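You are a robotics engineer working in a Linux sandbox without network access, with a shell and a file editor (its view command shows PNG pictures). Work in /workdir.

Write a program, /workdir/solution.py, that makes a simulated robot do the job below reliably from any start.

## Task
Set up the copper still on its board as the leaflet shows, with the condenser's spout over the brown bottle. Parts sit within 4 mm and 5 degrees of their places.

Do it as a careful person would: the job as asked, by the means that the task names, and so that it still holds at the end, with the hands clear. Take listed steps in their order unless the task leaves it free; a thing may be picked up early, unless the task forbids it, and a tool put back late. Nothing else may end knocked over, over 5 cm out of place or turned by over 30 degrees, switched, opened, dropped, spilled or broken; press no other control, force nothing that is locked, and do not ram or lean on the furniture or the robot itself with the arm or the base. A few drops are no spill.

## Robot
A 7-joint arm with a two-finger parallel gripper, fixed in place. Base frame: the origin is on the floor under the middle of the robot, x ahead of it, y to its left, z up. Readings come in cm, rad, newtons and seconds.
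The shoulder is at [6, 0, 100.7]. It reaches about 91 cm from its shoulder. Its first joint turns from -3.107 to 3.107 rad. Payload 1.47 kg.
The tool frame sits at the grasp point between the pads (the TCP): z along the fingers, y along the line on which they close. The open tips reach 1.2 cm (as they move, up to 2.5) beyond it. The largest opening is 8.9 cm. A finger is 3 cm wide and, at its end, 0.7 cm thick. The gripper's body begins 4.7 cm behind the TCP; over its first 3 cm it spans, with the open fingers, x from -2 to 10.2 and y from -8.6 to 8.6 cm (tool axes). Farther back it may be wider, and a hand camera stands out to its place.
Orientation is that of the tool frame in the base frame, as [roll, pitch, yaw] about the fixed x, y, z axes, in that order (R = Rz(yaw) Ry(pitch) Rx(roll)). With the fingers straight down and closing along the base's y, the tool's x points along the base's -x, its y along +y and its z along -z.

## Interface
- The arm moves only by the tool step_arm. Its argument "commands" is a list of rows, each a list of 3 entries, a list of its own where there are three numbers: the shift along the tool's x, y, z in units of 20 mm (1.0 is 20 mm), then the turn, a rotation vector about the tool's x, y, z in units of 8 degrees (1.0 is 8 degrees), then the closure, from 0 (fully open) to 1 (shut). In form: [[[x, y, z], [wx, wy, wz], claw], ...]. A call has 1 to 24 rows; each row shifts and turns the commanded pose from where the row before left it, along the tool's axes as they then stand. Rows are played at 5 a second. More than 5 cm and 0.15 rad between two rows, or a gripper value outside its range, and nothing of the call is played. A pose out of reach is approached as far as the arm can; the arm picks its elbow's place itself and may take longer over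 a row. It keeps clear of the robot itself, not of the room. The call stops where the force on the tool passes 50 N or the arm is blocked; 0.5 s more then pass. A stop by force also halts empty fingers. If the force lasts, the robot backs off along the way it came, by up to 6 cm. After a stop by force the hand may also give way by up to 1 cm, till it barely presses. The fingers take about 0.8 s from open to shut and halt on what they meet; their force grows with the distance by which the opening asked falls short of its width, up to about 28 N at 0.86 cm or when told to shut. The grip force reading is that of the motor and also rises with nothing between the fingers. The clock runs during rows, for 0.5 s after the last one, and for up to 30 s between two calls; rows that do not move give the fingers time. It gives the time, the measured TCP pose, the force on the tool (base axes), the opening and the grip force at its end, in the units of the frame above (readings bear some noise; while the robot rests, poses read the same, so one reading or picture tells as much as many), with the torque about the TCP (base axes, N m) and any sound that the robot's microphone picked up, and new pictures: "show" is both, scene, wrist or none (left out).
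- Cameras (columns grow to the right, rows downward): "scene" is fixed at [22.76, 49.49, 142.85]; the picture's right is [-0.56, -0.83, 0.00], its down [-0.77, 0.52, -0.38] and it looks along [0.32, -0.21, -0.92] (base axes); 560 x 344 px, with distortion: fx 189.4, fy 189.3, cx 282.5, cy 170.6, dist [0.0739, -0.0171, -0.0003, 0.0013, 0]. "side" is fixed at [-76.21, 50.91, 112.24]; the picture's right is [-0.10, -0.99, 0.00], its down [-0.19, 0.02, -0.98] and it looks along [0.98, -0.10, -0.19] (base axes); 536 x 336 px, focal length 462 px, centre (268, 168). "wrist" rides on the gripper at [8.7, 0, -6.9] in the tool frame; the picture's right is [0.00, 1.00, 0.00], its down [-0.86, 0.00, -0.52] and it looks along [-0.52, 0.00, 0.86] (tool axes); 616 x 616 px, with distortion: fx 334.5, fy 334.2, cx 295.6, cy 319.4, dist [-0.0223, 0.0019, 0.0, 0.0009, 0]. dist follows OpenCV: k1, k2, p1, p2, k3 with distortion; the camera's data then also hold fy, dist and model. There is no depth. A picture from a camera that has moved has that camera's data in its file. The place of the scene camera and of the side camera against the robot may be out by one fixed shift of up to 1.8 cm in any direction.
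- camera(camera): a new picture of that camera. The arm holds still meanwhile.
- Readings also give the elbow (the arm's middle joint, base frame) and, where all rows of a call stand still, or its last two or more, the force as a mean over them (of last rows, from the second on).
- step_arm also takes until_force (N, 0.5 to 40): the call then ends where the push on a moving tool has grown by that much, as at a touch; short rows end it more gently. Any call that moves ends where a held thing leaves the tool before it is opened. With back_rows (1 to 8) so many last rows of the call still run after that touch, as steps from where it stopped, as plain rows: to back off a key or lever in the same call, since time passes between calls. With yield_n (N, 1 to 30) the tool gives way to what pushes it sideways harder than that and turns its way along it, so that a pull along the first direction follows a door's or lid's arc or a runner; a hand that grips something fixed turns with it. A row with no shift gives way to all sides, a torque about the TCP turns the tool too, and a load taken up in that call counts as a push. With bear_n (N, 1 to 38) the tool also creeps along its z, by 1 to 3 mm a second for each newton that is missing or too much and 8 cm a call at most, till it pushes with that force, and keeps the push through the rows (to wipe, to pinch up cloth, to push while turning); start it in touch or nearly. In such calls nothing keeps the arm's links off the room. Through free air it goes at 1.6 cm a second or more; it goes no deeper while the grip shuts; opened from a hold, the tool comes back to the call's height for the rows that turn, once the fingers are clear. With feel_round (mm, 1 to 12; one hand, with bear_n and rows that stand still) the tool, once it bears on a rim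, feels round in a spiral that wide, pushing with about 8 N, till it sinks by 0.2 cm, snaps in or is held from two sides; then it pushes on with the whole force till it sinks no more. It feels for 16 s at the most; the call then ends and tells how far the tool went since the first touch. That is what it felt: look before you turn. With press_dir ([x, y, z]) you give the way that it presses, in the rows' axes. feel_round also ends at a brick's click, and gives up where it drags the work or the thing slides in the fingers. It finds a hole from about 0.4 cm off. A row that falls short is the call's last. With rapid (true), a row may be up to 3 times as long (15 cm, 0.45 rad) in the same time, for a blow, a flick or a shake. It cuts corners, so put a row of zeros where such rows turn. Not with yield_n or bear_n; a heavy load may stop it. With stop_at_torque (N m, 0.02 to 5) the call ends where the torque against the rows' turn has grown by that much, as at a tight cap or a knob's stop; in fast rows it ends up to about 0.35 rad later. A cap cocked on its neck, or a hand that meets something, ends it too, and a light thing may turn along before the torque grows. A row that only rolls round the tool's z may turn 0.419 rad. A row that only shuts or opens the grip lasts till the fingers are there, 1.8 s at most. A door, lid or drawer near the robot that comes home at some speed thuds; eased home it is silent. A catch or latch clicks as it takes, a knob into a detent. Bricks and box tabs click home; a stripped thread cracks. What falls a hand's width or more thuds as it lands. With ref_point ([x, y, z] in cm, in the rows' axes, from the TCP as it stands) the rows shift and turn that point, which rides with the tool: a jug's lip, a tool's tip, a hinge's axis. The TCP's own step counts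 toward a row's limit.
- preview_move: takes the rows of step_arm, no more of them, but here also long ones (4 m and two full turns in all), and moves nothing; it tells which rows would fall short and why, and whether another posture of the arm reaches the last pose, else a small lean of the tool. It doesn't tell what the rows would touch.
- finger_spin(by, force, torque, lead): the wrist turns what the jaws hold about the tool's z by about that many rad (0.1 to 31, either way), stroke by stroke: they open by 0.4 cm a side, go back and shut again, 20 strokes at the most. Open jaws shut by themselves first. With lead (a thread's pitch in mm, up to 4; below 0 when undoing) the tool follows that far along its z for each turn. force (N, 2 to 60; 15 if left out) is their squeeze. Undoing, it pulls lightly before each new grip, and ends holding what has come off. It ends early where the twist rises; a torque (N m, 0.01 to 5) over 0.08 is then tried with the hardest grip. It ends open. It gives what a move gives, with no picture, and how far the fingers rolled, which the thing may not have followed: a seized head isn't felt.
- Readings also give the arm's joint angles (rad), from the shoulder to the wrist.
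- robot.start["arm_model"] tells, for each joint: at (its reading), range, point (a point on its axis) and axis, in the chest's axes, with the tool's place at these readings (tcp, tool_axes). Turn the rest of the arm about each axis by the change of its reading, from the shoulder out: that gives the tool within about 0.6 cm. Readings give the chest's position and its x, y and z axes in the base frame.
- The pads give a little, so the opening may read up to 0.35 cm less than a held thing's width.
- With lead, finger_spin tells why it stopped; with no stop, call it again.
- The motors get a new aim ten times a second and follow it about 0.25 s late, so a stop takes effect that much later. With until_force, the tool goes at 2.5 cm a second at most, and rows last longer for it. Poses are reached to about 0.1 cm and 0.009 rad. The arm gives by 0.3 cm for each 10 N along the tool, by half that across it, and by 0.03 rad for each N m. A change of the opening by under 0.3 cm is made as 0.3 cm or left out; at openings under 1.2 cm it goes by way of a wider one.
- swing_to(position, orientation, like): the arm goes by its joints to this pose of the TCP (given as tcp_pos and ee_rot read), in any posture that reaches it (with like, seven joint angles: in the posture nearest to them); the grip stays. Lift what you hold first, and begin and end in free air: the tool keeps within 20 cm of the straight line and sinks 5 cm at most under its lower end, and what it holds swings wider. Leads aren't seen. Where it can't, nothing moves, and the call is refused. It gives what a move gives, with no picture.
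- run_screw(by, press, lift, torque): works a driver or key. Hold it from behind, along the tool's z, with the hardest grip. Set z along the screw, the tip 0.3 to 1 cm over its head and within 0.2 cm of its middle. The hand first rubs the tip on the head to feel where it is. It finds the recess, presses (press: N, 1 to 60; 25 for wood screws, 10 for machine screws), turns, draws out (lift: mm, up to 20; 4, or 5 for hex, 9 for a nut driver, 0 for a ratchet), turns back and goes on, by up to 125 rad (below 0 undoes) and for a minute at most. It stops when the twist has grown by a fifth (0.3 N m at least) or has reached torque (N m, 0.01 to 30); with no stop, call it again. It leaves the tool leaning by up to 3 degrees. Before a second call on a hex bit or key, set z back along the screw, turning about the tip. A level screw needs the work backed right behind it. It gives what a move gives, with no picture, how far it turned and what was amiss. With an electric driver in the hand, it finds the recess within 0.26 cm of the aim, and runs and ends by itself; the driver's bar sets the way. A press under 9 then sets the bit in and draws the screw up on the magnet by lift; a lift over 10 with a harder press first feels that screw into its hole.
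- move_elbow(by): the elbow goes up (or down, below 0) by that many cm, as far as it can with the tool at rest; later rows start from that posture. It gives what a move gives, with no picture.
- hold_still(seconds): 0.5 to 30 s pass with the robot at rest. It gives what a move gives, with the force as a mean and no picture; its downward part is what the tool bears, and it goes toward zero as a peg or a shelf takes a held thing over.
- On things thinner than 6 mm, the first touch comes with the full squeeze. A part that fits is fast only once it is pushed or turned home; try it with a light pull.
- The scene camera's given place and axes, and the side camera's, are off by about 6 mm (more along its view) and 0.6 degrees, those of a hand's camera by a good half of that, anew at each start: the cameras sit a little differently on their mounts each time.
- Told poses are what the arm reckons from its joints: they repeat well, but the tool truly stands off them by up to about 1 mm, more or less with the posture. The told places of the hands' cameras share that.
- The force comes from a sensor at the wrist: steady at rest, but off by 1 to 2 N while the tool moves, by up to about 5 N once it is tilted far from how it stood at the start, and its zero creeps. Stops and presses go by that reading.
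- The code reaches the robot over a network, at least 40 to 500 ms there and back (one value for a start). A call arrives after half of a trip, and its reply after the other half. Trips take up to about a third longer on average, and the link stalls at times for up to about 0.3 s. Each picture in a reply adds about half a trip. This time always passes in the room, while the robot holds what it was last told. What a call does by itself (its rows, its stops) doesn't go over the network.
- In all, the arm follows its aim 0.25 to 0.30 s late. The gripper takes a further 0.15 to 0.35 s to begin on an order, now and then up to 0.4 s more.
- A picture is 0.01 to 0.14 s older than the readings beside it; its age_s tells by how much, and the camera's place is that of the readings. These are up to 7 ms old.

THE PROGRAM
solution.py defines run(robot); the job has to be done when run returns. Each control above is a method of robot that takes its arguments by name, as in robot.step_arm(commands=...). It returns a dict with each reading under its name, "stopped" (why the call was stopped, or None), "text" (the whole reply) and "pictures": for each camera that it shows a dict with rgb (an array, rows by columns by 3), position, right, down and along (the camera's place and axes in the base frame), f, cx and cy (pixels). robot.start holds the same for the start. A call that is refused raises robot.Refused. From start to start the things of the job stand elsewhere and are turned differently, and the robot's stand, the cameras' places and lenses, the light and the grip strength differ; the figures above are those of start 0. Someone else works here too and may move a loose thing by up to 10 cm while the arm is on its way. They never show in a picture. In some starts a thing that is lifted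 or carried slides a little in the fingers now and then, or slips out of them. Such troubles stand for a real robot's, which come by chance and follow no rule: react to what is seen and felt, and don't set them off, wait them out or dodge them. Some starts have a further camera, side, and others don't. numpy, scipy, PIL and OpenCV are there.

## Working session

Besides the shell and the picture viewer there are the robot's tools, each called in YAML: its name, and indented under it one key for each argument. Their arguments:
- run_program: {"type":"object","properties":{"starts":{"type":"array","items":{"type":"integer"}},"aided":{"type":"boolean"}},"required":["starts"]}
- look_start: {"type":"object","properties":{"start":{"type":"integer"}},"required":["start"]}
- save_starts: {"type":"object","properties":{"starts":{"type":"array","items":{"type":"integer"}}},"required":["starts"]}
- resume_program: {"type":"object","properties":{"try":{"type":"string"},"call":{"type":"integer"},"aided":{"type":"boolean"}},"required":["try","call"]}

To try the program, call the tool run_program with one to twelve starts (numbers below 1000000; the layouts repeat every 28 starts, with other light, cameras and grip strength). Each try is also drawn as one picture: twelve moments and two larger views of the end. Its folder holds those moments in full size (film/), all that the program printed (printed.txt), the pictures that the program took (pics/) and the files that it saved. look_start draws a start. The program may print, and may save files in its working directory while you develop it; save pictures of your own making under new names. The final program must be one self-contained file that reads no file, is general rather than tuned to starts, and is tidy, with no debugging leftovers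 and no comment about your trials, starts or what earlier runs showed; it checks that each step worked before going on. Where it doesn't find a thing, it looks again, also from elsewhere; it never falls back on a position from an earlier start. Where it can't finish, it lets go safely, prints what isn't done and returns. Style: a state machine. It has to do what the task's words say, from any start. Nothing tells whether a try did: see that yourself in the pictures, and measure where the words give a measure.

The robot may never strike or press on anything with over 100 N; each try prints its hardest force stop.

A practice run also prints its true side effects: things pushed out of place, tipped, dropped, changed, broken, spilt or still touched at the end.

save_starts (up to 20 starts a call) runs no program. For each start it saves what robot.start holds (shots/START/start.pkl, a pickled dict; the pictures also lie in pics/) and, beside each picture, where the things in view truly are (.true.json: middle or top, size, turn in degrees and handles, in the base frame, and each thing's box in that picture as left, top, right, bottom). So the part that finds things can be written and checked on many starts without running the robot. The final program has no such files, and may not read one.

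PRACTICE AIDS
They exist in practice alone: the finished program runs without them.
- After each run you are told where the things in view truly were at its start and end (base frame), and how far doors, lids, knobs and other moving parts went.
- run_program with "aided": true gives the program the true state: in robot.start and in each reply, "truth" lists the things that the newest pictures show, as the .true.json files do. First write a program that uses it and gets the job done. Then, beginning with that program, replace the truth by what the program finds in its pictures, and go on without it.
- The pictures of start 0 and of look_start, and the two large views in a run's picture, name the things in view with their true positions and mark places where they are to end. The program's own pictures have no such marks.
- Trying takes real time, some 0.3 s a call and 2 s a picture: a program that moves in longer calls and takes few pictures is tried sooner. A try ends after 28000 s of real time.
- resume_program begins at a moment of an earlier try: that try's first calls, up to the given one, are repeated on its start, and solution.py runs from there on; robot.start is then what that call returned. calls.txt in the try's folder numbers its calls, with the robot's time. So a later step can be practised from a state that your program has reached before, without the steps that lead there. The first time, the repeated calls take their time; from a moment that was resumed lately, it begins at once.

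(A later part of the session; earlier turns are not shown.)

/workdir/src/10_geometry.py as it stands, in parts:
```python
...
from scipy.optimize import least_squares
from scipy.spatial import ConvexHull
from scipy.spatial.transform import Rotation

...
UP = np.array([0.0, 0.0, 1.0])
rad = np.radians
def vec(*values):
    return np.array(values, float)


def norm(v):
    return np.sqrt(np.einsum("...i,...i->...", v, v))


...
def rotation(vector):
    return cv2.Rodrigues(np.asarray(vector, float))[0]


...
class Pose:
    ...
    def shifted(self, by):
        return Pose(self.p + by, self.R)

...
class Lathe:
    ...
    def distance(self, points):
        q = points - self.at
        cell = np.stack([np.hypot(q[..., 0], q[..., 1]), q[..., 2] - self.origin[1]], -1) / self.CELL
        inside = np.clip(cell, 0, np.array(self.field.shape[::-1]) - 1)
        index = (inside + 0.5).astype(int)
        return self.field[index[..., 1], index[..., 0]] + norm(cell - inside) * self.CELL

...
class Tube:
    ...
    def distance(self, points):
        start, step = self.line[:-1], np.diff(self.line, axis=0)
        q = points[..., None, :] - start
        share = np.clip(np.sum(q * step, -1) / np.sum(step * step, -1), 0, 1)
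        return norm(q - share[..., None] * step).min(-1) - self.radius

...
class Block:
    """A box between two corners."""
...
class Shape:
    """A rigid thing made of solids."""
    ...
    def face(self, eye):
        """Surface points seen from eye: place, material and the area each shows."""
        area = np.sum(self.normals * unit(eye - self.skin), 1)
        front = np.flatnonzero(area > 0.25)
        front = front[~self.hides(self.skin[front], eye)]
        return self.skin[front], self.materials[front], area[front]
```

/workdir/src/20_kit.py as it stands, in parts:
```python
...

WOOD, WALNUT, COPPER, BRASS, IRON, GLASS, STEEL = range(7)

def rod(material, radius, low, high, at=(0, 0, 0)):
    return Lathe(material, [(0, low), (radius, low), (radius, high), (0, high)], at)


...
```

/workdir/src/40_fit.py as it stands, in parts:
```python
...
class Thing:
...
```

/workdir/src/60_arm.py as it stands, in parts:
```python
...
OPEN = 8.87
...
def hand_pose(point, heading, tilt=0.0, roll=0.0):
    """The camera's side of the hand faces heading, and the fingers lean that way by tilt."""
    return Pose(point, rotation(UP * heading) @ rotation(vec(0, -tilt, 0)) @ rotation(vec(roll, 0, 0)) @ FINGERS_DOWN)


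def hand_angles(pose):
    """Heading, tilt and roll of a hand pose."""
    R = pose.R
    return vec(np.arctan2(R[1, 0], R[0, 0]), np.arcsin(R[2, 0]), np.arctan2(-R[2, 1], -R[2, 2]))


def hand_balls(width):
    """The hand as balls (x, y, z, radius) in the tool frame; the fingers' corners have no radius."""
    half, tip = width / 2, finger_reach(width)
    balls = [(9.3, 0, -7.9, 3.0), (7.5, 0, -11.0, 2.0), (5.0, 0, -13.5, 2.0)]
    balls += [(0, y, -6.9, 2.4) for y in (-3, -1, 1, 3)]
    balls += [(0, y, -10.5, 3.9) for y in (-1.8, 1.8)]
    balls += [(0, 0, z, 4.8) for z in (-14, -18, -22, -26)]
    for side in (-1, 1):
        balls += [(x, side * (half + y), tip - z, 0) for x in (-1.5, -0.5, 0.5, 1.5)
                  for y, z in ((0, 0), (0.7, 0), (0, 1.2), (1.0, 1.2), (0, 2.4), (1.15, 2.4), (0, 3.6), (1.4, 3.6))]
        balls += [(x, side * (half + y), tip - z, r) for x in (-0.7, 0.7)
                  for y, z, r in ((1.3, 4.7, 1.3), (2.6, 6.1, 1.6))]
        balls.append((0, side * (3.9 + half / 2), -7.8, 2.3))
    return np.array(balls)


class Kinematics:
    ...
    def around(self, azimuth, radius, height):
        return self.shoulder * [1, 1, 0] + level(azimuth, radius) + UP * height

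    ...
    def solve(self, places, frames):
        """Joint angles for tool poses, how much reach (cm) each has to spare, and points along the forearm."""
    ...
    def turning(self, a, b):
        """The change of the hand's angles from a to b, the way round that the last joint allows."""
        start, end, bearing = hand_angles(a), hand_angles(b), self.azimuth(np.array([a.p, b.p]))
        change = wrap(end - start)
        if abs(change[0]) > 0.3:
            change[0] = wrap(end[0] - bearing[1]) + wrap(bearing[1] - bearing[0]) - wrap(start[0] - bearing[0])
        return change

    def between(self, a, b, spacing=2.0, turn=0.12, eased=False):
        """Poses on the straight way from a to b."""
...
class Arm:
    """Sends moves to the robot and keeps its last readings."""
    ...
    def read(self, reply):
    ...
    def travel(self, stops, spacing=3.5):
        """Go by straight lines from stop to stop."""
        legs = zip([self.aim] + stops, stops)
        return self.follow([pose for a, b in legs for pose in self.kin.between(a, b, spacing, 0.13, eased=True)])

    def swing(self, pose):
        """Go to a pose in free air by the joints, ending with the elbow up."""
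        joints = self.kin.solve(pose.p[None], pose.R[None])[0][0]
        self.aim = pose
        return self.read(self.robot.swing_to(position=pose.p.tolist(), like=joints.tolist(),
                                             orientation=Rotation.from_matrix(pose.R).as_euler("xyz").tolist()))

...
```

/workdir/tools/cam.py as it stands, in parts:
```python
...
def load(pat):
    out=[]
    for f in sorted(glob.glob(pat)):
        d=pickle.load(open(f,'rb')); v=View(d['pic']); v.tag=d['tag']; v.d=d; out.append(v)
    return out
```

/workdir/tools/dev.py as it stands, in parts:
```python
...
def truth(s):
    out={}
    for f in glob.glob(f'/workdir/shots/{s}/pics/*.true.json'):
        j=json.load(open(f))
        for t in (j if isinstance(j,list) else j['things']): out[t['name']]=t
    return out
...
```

View /workdir/view/a.jpg

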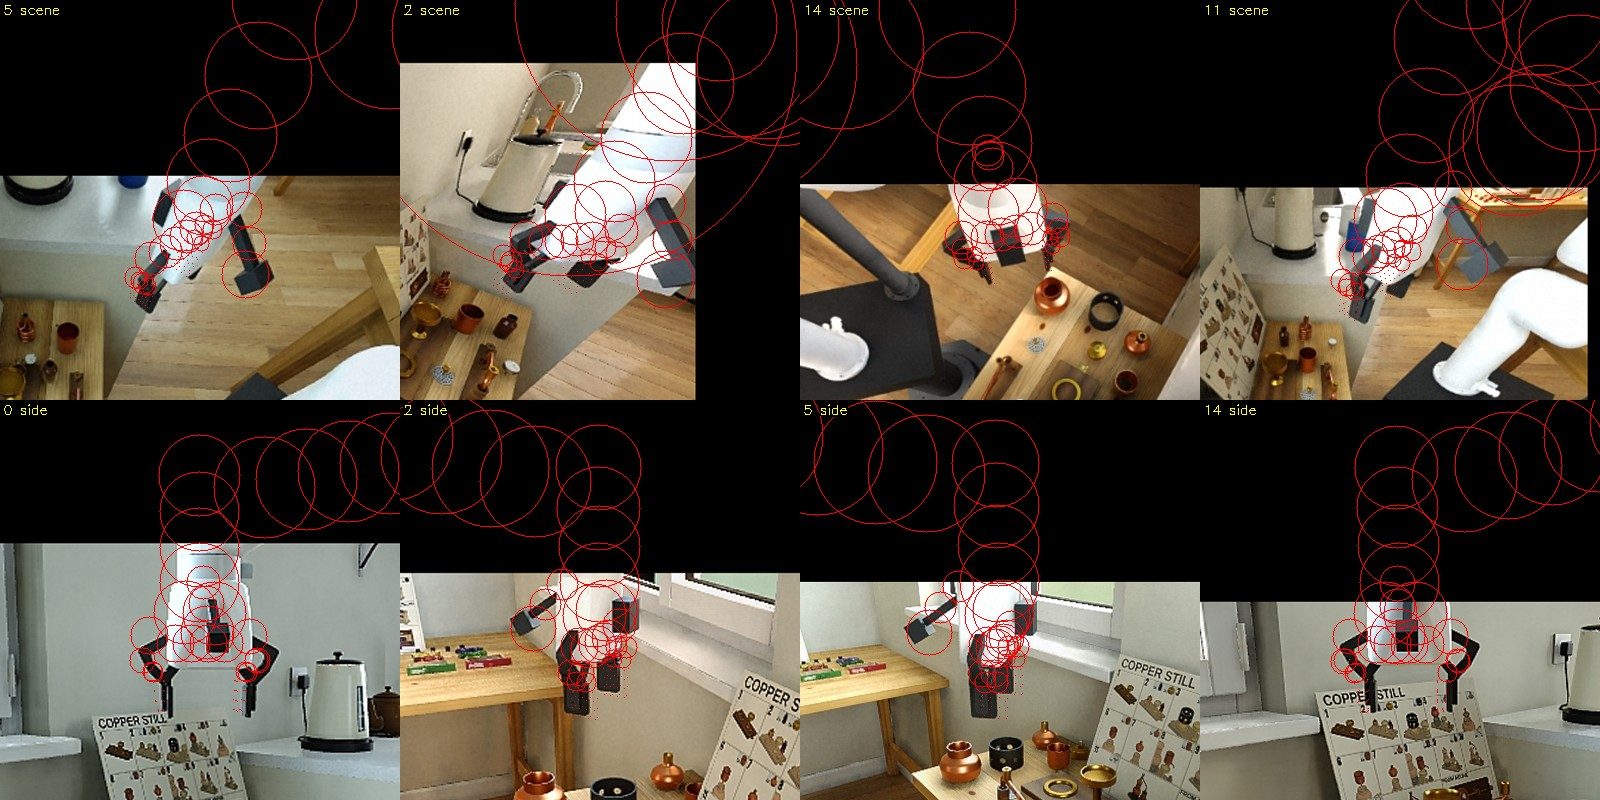

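```bash
cd /workdir; python - <<'E'
import re
s=open('src/60_arm.py').read()
s=s.replace("balls = [(9.3, 0, -7.9, 3.0), (7.5, 0, -11.0, 2.0), (5.0, 0, -13.5, 2.0)]","balls = [(9.2, 0, -7.7, 2.8), (7.3, 0, -10.7, 2.0), (5.0, 0, -13.2, 2.0), (-4.0, 0, -11.0, 2.8)]")
s=s.replace("balls.append((0, side * (3.9 + half / 2), -7.8, 2.3))","balls.append((0, side * (3.6 + 0.75 * half), -5.0 - 0.45 * half, 2.1))")
s=s.replace("balls += [(0, y, -10.5, 3.9) for y in (-1.8, 1.8)]","balls += [(0, y, -10.5, 4.0) for y in (-2, 2)]")
open('src/60_arm.py','w').write(s)
s=open('src/10_geometry.py').read()
s=s.replace("from scipy.spatial import ConvexHull\n","from scipy.sparse.csgraph import dijkstra\nfrom scipy.spatial import ConvexHull\n")
open('src/10_geometry.py','w').write(s)
E
cat >> src/20_kit.py <<'E'

# The rack, in the frame of the pipe that stands in it.
RACK = Shape(
    Block(WALNUT, (-1.7, -1.7, -0.8), (18.4, 1.7, 0), 1.0),
    rod(WALNUT, 1.25, 0, 7.0), rod(WALNUT, 1.25, 0, 2.0, (11.6, 0, 0)), rod(WALNUT, 1.25, 0, 2.0, (16.7, 0, 0)))

# The leaflet's frame: origin in the middle of its lower edge, y along that edge, z up its face.
LEAFLET = Shape(Block(PAPER, (0, -21, 0), (0.4, 21, 30.5), 1.5))
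LEAFLET_LEAN = rad(18.3)
LEAFLET_PROP = Shape(Block(PAPER, (0, -21, -4), (5, 21, 20), 5.0), Block(PAPER, (5, -21, -4), (13.5, 21, 6), 5.0))

# What the arm keeps out of round the board: table, wall, window sill, counter, and what stands on the counter.
SURROUNDINGS = Shape(*[Block(WOOD, low, high, 50.0) for low, high in (
    ((-22.8, -36.5, -5), (21.5, 37.2, 0)),
    ((21.0, -90, -5), (40, 90, 90)),
    ((15.0, 8.5, 19), (21.5, 90, 28)),
    ((-45, -90, -5), (21.5, -36.6, 18.2)),
    ((-35, -90, 18), (21.5, -46, 43)))])
E
sed -i 's/^WOOD, WALNUT, COPPER, BRASS, IRON, GLASS, STEEL = range(7)/WOOD, WALNUT, COPPER, BRASS, IRON, GLASS, STEEL, PAPER = range(8)/' src/20_kit.py
cat > src/70_plan.py <<'E'


# ---------------------------------------------------------------------------
# Planning
# ---------------------------------------------------------------------------

ROOMY = 3.0
CAMERA = Pose((8.7, 0, -6.9), [[0, -0.857, -0.516], [1, 0, 0], [0, -0.516, 0.857]])


def stacked(poses):
    return np.array([pose.p for pose in poses]), np.array([pose.R for pose in poses])


def clearance(points, radii, obstacles):
    """For each row of balls, the least gap to the obstacles, ROOMY at the most."""
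    gaps = np.full(points.shape[:2], ROOMY)
    for thing in obstacles:
        local = thing.pose.local(points)
        near = thing.shape.bounds.distance(local) - radii < ROOMY
        if near.any():
            size = np.broadcast_to(radii, near.shape)[near]
            gaps[near] = np.minimum(gaps[near], thing.shape.distance(local[near], ROOMY + size.max()) - size)
    return gaps.min(1)


class Planner:
    """Finds poses and ways for the hand, given as balls with what it holds, among obstacles."""

    def __init__(self, kin, balls, obstacles):
        self.kin, self.balls, self.obstacles = kin, balls, obstacles

    def gaps(self, poses):
        places, frames = stacked(poses)
        points = places[:, None] + self.balls[:, :3] @ frames.transpose(0, 2, 1)
        return clearance(points, self.balls[:, 3], self.obstacles)

    def rate(self, poses):
        """For each pose: the gap to the obstacles (below 0 if out of reach), and how awkward the posture is."""
        joints, spare, forearm = self.kin.solve(*stacked(poses))
        gaps, able = np.full(len(poses), -1.0), np.flatnonzero(spare > 0)
        if len(able):
            gaps[able] = np.minimum(self.gaps([poses[i] for i in able]),
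                                    clearance(forearm[able], np.array(self.kin.LINK_RADIUS), self.obstacles))
        return gaps, np.maximum(1 - spare / 4, 0) + (joints[:, 6] / 2.2) ** 2 + joints[:, 4] ** 2

    def effort(self, a, b):
        return np.hypot(norm(b.p - a.p), 20 * norm(self.kin.turning(a, b))) + 4

    def crossroads(self, ends):
        """Poses above the ends, and drawn in toward the robot, through which a way may lead."""
        poses = []
        for end, other in (ends, ends[::-1]):
            azimuth, radius = self.kin.azimuth(end.p), norm((end.p - self.kin.shoulder)[:2])
            heights = [h for h in self.kin.shoulder[2] + np.arange(-14, 17, 5) if h > end.p[2] + 2]
            for height, drawn in itertools.product([end.p[2]] + heights, (0, 7, 16)):
                if radius - drawn > 33 or (drawn == 0 and height > end.p[2]):
                    point = self.kin.around(azimuth, radius - drawn, height)
                    poses += [Pose(point, end.R), Pose(point, other.R), hand_pose(point, azimuth, rad(15))]
        return poses

    def route(self, start, goal, margin=2.0):
        """The stops of a short way from start to goal that keeps the margin, or None."""
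        nodes = [start, goal] + self.crossroads([start, goal])
        gaps = self.rate(nodes)[0]
        nodes = nodes[:2] + [node for node, gap in zip(nodes[2:], gaps[2:]) if gap >= margin]
        costs = np.array([[self.effort(a, b) if i < j else 0 for j, b in enumerate(nodes)]
                          for i, a in enumerate(nodes)])
        tight = [(end.p, min(gap - 0.2, margin)) for end, gap in zip(nodes, self.gaps(nodes[:2]))]
        checked = set()
        for _ in range(400):
            before = dijkstra(costs, directed=False, indices=1, return_predecessors=True)[1]
            if before[0] < 0:
                break
            way = [0]
            while way[-1] != 1:
                way.append(before[way[-1]])
            for i, j in zip(way, way[1:]):
                if (i, j) not in checked:
                    poses = self.kin.between(nodes[i], nodes[j], 1.5)
                    needed = [min(margin, *(gap + 0.15 * norm(pose.p - p) for p, gap in tight)) for pose in poses]
                    if (self.rate(poses)[0] < np.maximum(needed, -0.5)).any():
                        costs[i, j] = costs[j, i] = 0
                        break
                    checked.add((i, j))
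            else:
                return [nodes[i] for i in way[1:]]
        return None

    def vantages(self, target, distance, heading, tilt):
        """Hand poses that show the target from about that distance, the nearest to these angles first."""
        poses, costs = [], []
        for turn, lean, scale, above in itertools.product(
                rad(np.arange(-100, 101, 20)), rad(np.arange(-15, 61, 15)), (0.85, 1, 1.2), rad([-5, 10, 25])):
            hand = hand_pose(target, heading + turn, lean)
            camera = hand @ CAMERA
            poses.append(hand.shifted(target - camera(scale * distance * vec(0, -np.sin(above), np.cos(above)))))
            costs.append(turn ** 2 + 2 * (lean - tilt) ** 2 + 8 * (scale - 1) ** 2 + 3 * (above - rad(10)) ** 2)
        gaps, awkward = self.rate(poses)
        return [poses[i] for i in np.argsort(np.array(costs) + 0.3 * awkward) if gaps[i] >= 2.5]
E
cat > /tmp/survey.py <<'E'


import pickle
def run(robot):
    arm = Arm(robot); kin = arm.kin; views = []
    def snap(tag):
        r = robot.camera(camera="wrist")
        views.append(dict(pic=r['pictures']['wrist'], tag=tag, pose=(arm.pose.p, arm.pose.R), aim=(arm.aim.p, arm.aim.R), width=arm.width, truth=r.get('truth'), joints=arm.joints))
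        q = kin.solve(arm.aim.p[None], arm.aim.R[None])[0][0]
        print(tag, arm.reply['time_s'], arm.aim.p.round(1), np.degrees(hand_angles(arm.aim)).round(), (arm.joints - q).round(2), (arm.pose.p - arm.aim.p).round(2), arm.reply['stopped'])
    T = {t['name']: t for t in robot.start['truth']}
    t = T['swan neck pipe']; R = rotation(UP * rad(t['yaw'] + 90))
    table = Pose(vec(*t['centre']) - R @ vec(32.8, -0.1, 79.7), R)
    board = table @ Pose((48.3, -0.44, 73))
    a = arm.aim
    radius = norm((a.p - kin.shoulder)[:2])
    arm.travel([Pose(a.p * [1, 1, 0] + UP * max(116, a.p[2]), a.R)])
    az = [-5, 25, 55]
    if kin.azimuth(a.p) > rad(25): az = az[::-1]
    for i, z in enumerate(az):
        pose = hand_pose(kin.around(rad(z), 42, 111), rad(z), rad(28))
        arm.swing(pose) if i == 0 else arm.travel([pose])
        snap('out')
    obst = [Thing(SURROUNDINGS, board), Thing(Shape(Block(0, (-23, -37, 0), (21, 37, 13), 50)), board),
            Thing(Shape(Block(0, (-2, -25, 0), (5, 25, 32), 50)), board @ Pose((6.4, -10.5, 0), rotation(vec(0, LEAFLET_LEAN, 0))))]
    pl = Planner(kin, hand_balls(OPEN), obst)
    stops = [((-8, -24), -60, 30), ((-4, -24), 20, 20), ((-12, 0), 0, 15), ((-2, 0), 70, 30), ((6, 22), 50, 35), ((-8, 24), -30, 20), ((4, 12), -50, 30)]
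    if az[-1] > 25: stops = stops[::-1]
    for (x, y), h, tl in stops:
        for v in pl.vantages(board((x, y, 3)), 34, board.yaw + rad(h), rad(tl))[:5]:
            way = pl.route(arm.aim, v)
            if way:
                arm.travel(way); snap('survey'); break
        else:
            print('no vantage', x, y)
    pickle.dump(dict(views=views, truth=robot.start['truth']), open('data.pkl', 'wb'))
E
cat > /tmp/a.py <<'E'
exec(open('/workdir/tools/dev.py').read())
exec(open('/tmp/survey.py').read())
class Fake:
    def __init__(s,n):
        s.start=pickle.load(open(f'/workdir/shots/{n}/start.pkl','rb')); s.start['truth']=list(truth(n).values()); s.r=dict(s.start)
        s.pose=Pose(s.start['tcp_pos'],Rotation.from_euler('xyz',s.start['ee_rot']).as_matrix()); s.n=0
    def out(s):
        s.r=dict(s.r,tcp_pos=s.pose.p,ee_rot=Rotation.from_matrix(s.pose.R).as_euler('xyz'),time_s=s.n*.2); return s.r
    def step_arm(s,commands,**k):
        for p,w,c in commands:
            assert norm(np.array(p))*2<5 and norm(np.array(w))*rad(8)<0.15,(p,w)
            s.pose=s.pose@Pose(np.array(p)*2,rotation(np.array(w)*rad(8))); s.n+=1
        return s.out()
    def swing_to(s,position,orientation,like): s.pose=Pose(position,Rotation.from_euler('xyz',orientation).as_matrix()); return s.out()
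    def camera(s,camera): return dict(pictures=dict(wrist=None))
os.chdir('/tmp')
for n in (1,3,8):
    t=time.time(); run(Fake(n)); print(time.time()-t)
E
python /tmp/a.py
```

```text
out 1.2000000000000002 [ 47.8  -3.7 111. ] [-5. 28. -0.] [ 1.18 -0.01 -0.51 -0.08 -0.27  0.52 -2.44] [0. 0. 0.] None
out 3.0 [ 44.1  17.8 111. ] [25. 28. -0.] [ 0.66 -0.01 -0.51 -0.08 -0.27  0.52 -2.44] [-0. -0. -0.] None
out 4.800000000000001 [ 30.1  34.4 111. ] [55. 28. -0.] [ 0.14 -0.01 -0.51 -0.08 -0.27  0.52 -2.44] [-0. -0. -0.] None
survey 8.200000000000001 [ 50.4  13.9 100.9] [-50.  15.  -0.] [ 0.68 -0.47 -0.51  0.19  0.01  0.29 -3.84] [-0. -0.  0.] None
survey 9.600000000000001 [ 37.7  25.1 100.9] [-30.  15.  -0.] [ 0.29 -0.27 -0.51 -0.    0.01  0.27 -3.87] [-0. -0.  0.] None
survey 11.8 [46.2 16.9 99.3] [30. 30. -0.] [ 0.71 -0.12 -0.51 -0.35 -0.43  0.93 -2.17] [ 0. -0.  0.] None
survey 13.4 [ 45.3  -3.3 100.9] [70. 15. -0.] [ 1.32 -0.26 -0.51 -0.01 -0.55  0.24 -0.88] [ 0. -0.  0.] None
survey 15.8 [ 33.3  -0.4 100.9] [ 0. 15. -0.] [ 1.12  0.41 -0.51 -0.48 -0.28  0.28 -2.41] [ 0. -0.  0.] None
survey 17.8 [ 41.5 -25.5 100.9] [20. 15. -0.] [ 1.83 -0.34 -0.51  0.05 -0.54  0.35 -1.24] [ 0. -0.  0.] None
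survey 20.400000000000002 [ 35.6 -16.3  99.3] [-60.  30.  -0.] [ 1.43  0.23 -0.51 -0.52  0.2   0.6  -3.41] [ 0. -0.  0.] None
0.7342433929443359
out 1.0 [ 47.9  -3.7 111. ] [-5. 28. -0.] [ 1.2  -0.35 -0.81 -0.18 -0.62  0.8  -2.68] [0. 0. 0.] None
out 2.8000000000000003 [ 44.1  17.7 111. ] [25. 28. -0.] [ 0.68 -0.35 -0.81 -0.18 -0.62  0.8  -2.68] [ 0. -0.  0.] None
out 4.6000000000000005 [ 30.1  34.4 111. ] [55. 28. -0.] [ 0.16 -0.35 -0.81 -0.18 -0.62  0.8  -2.68] [0. 0. 0.] None
survey 8.0 [ 55.4  18.9 100.9] [-50.  15.  -0.] [ 0.65 -1.04 -0.81  0.35 -0.34  0.52 -4.12] [-0. -0.  0.] None
survey 9.4 [ 42.7  30.1 100.9] [-30.  15.  -0.] [ 0.32 -0.86 -0.81  0.13 -0.34  0.56 -4.11] [-0. -0.  0.] None
survey 12.0 [53.3 19.4 99.3] [50. 30. -0.] [ 0.8  -0.77 -0.81 -0.14 -1.11  1.1  -1.77] [-0. -0. -0.] None
survey 13.600000000000001 [ 50.3   1.7 100.9] [70. 15. -0.] [ 1.2  -0.75 -0.81  0.02 -0.9   0.57 -1.26] [-0. -0. -0.] None
survey 16.0 [ 38.3   4.6 100.9] [-0. 15. -0.] [ 0.95 -0.17 -0.81 -0.47 -0.57  0.68 -2.87] [-0. -0. -0.] None
survey 18.0 [ 46.5 -20.5 100.9] [20. 15. -0.] [ 1.68 -0.72 -0.81 -0.03 -0.86  0.69 -1.66] [-0. -0. -0.] None
survey 20.6 [ 40.6 -11.3  99.3] [-60.  30.  -0.] [ 1.23 -0.29 -0.81 -0.49 -0.06  0.83 -3.92] [-0. -0. -0.] None
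0.7885353565216064
out 1.0 [ 47.8  -3.7 111. ] [-5. 28. -0.] [ 1.44 -0.34 -0.84 -0.25 -0.64  0.84 -2.51] [0. 0. 0.] None
out 2.8000000000000003 [ 44.1  17.7 111. ] [25. 28. -0.] [ 0.92 -0.34 -0.84 -0.25 -0.64  0.84 -2.51] [ 0. -0.  0.] None
out 4.6000000000000005 [ 30.1  34.4 111. ] [55. 28. -0.] [ 0.39 -0.34 -0.84 -0.25 -0.64  0.84 -2.51] [ 0. -0. -0.] None
survey 6.800000000000001 [ 36.3  41.9 100.9] [-5. 15. -0.] [ 0.32 -0.95 -0.84  0.18 -0.37  0.64 -3.74] [0. 0. 0.] None
survey 8.200000000000001 [ 19.4  40.8 100.9] [15. 15. -0.] [-0.01 -0.66 -0.84 -0.14 -0.37  0.66 -3.73] [0. 0. 0.] None
survey 10.4 [31.3 41.1 99.3] [75. 30. -0.] [ 0.37 -0.64 -0.84 -0.35 -0.98  1.23 -1.92] [0. 0. 0.] None
survey 12.0 [ 44.9  26.2 100.9] [115.  15.  -0.] [ 0.88 -0.87 -0.84  0.1  -0.92  0.53 -0.87] [ 0. -0. -0.] None
survey 14.4 [ 34.4  19.7 100.9] [45. 15. -0.] [ 0.78 -0.24 -0.84 -0.49 -0.7   0.75 -2.27] [ 0. -0.  0.] None
survey 16.400000000000002 [ 57.9   7.8 100.9] [65. 15. -0.] [ 1.29 -0.97 -0.84  0.19 -0.9   0.65 -1.32] [ 0. -0.  0.] None
survey 19.0 [47.3 10.1 99.3] [-15.  30.  -0.] [ 1.02 -0.46 -0.84 -0.47 -0.15  1.08 -3.44] [ 0. -0. -0.] None
0.8082237243652344
```

```bash
cd /workdir; cat src/[1-7]*.py /tmp/survey.py > solution.py
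```

```text
(no output)
```

run_program:
  starts: [0,3]
  aided: true

```text
start 0: the program ran to its end; ended at 35 s after 21 calls; force stops 0; side effects: none; picture: runs/008_start0/film.png
truly, at the start (base frame, cm): spirit burner middle [30.2, 41.1, 75.1], turned 39.0 degrees; stove ring middle [43.6, 64.9, 75.8], turned -58.0 degrees; copper pot middle [23.8, 55.0, 76.9], turned -131.0 degrees; herb sieve middle [38.9, 43.8, 74.8], turned -133.0 degrees; herb column middle [50.6, 71.7, 75.6], turned -47.0 degrees; onion head middle [31.7, 70.7, 76.6], turned 73.0 degrees; receiver bottle middle [46.7, 37.6, 76.6], turned 144.0 degrees; condenser cup middle [65.4, 27.2, 76.3], turned -158.0 degrees; cooling coil middle [61.9, 13.7, 77.5], turned 16.0 degrees; swan neck pipe middle [40.9, 33.8, 79.7], turned -45.0 degrees; dial thermometer middle [56.4, 31.5, 74.9], turned 130.0 degrees
truly, at the end (base frame, cm): spirit burner middle [30.2, 41.1, 75.1], turned 39.0 degrees; stove ring middle [43.6, 64.9, 75.8], turned -58.0 degrees; copper pot middle [23.8, 55.0, 76.9], turned -131.0 degrees; herb sieve middle [38.9, 43.8, 74.8], turned -133.0 degrees; herb column middle [50.6, 71.7, 75.6], turned -47.0 degrees; onion head middle [31.7, 70.7, 76.6], turned 73.0 degrees; receiver bottle middle [46.7, 37.6, 76.6], turned 144.0 degrees; condenser cup middle [65.4, 27.2, 76.3], turned -158.0 degrees; cooling coil middle [61.9, 13.7, 77.5], turned 16.0 degrees; swan neck pipe middle [40.9, 33.8, 79.7], turned -45.0 degrees; dial thermometer middle [56.4, 31.5, 74.9], turned 130.0 degrees; still leaflet middle [70.7, 44.3, 87.5], turned -45.0 degrees
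truly, parts that move: kettle switch turns from 0 (shut) to 14 (open) degrees: 0 at the start, 0 to 0 on the way, 0 at the end; kettle lid turns from 0 (shut) to 82 (open) degrees: -0 at the start, -0 to -0 on the way, -0 at the end
out 4.5 [ 30.1  34.4 111. ] [55. 28. -0.] [-0.05 -0.    0.04  0.    0.03 -0.   -0.02] [ 0.04 -0.01  0.  ] None
out 7.4 [ 44.   17.7 111. ] [25. 28. -0.] [ 0.18 -0.01 -0.14  0.   -0.13  0.    0.09] [ 0.05 -0.09  0.  ] None
out 10.4 [ 47.8  -3.7 111. ] [-5. 28. -0.] [ 0.4  -0.04 -0.31 -0.01 -0.27  0.03  0.21] [-0.03 -0.04  0.01] None
survey 13.8 [ 60.5  22.7 100.9] [-15.  15.  -0.] [-0. -0.  0.  0. -0. -0.  0.] [-0.06  0.06  0.01] None
survey 17.6 [ 65.   22.  100.9] [65. 15. -0.] [-0.12  0.    0.15  0.   -0.07 -0.01  0.04] [-0.02  0.05 -0.03] None
survey 21.1 [ 41.5  33.9 100.9] [45. 15. -0.] [-0.35 -0.01  0.34  0.    0.06 -0.   -0.05] [-0.06 -0.   -0.07] None
survey 24.8 [54.6 34.6 99.3] [115.  30.  -0.] [-0.17  0.    0.22  0.01 -0.09 -0.04  0.05] [-0.04  0.02 -0.02] None
survey 28.0 [41.6 55.  99.3] [95. 30. -0.] [-0.25  0.01  0.3   0.01 -0.14 -0.03  0.08] [-0.12  0.03  0.03] None
survey 31.9 [ 26.5  55.  100.9] [15. 15. -0.] [-0.07  0.    0.08  0.   -0.03  0.    0.02] [-0.13  0.   -0.07] None
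survey 34.4 [37.1 56.7 99.3] [-5. 30. -0.] [ 0.08 -0.   -0.11  0.01  0.05 -0.02 -0.03] [-0.06  0.02 -0.04] None

start 3: the program ran to its end; ended at 40 s after 21 calls; force stops 0; side effects: none; picture: runs/008_start3/film.png
truly, at the start (base frame, cm): spirit burner middle [37.5, 16.6, 75.1], turned 176.0 degrees; stove ring middle [49.6, 33.7, 75.8], turned -84.0 degrees; copper pot middle [36.3, 34.8, 76.9], turned 16.0 degrees; herb sieve middle [45.4, 23.4, 74.8], turned -48.0 degrees; herb column middle [65.1, 19.0, 75.6], turned -160.0 degrees; onion head middle [61.5, 31.8, 76.6], turned -124.0 degrees; receiver bottle middle [37.9, -28.3, 76.6], turned 149.0 degrees; condenser cup middle [41.3, -8.7, 76.3], turned 70.0 degrees; cooling coil middle [53.2, -18.4, 77.5], turned 41.0 degrees; swan neck pipe middle [37.8, 4.9, 79.7], turned -90.0 degrees; dial thermometer middle [56.8, -10.0, 74.5], turned -118.0 degrees; still leaflet middle [67.7, -8.0, 87.5], turned -90.0 degrees
truly, at the end (base frame, cm): spirit burner middle [37.5, 16.6, 75.1], turned 176.0 degrees; stove ring middle [49.6, 33.7, 75.8], turned -84.0 degrees; copper pot middle [36.3, 34.8, 76.9], turned 16.0 degrees; herb sieve middle [45.4, 23.4, 74.8], turned -48.0 degrees; herb column middle [65.1, 19.0, 75.6], turned -160.0 degrees; onion head middle [61.5, 31.8, 76.6], turned -124.0 degrees; receiver bottle middle [37.9, -28.3, 76.6], turned 149.0 degrees; condenser cup middle [41.3, -8.7, 76.3], turned 70.0 degrees; cooling coil middle [53.2, -18.4, 77.5], turned 41.0 degrees; swan neck pipe middle [37.8, 4.9, 79.7], turned -90.0 degrees; dial thermometer middle [56.8, -10.0, 74.5], turned -118.0 degrees; still leaflet middle [67.7, -8.0, 87.5], turned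 -90.0 degrees; kettle base middle [51.0, -53.2, 92.1], turned -90.0 degrees
truly, parts that move: kettle lid turns from 0 (shut) to 82 (open) degrees: -0 at the start, -0 to -0 on the way, -0 at the end; kettle switch turns from 0 (shut) to 14 (open) degrees: 0 at the start, 0 to 0 on the way, 0 at the end
out 5.9 [ 47.9  -3.7 111. ] [-5. 28. -0.] [ 0.01  0.   -0.01 -0.   -0.01  0.01  0.01] [-0.04 -0.02 -0.02] None
out 9.2 [ 44.1  17.7 111. ] [25. 28. -0.] [-0.2  -0.01  0.16 -0.    0.14  0.01 -0.11] [-0.05  0.07  0.01] None
out 12.4 [ 30.1  34.4 111. ] [55. 28. -0.] [-0.42 -0.04  0.32 -0.    0.29  0.03 -0.22] [-0.08 -0.01  0.  ] None
survey 17.3 [ 55.4  18.9 100.9] [-50.  15.  -0.] [-0.61  0.03  0.66 -0.01 -0.1   0.03  0.07] [ 0.02 -0.03 -0.07] None
survey 20.3 [ 42.7  30.1 100.9] [-30.  15.  -0.] [-0.81 -0.03  0.78  0.    0.07 -0.01 -0.05] [-0.06 -0.07 -0.09] None
survey 24.5 [53.3 19.4 99.3] [50. 30. -0.] [-0.14 -0.    0.13 -0.    0.03  0.01 -0.02] [-0.01  0.    0.04] None
survey 27.6 [ 50.3   1.7 100.9] [70. 15. -0.] [ 0.11 -0.   -0.1  -0.   -0.02 -0.    0.02] [-0.06 -0.11 -0.03] None
survey 31.6 [ 38.3   4.6 100.9] [-0. 15. -0.] [-0.34 -0.04  0.28 -0.    0.27  0.02 -0.22] [-0.05  0.02  0.03] None
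survey 35.1 [ 46.5 -20.5 100.9] [20. 15. -0.] [ 0.29 -0.01 -0.27  0.   -0.08 -0.01  0.06] [-0.09 -0.04 -0.04] None
survey 39.2 [ 40.6 -11.3  99.3] [-60.  30.  -0.] [-0.59 -0.11  0.53  0.03  0.52 -0.12 -0.4 ] [-0.04 -0.01 -0.02] None
```

```bash
cd /workdir; sed -i 's/^        print(tag.*$/        pass/' /tmp/survey.py; cat src/[1-7]*.py /tmp/survey.py > solution.py
```

```text
(no output)
```

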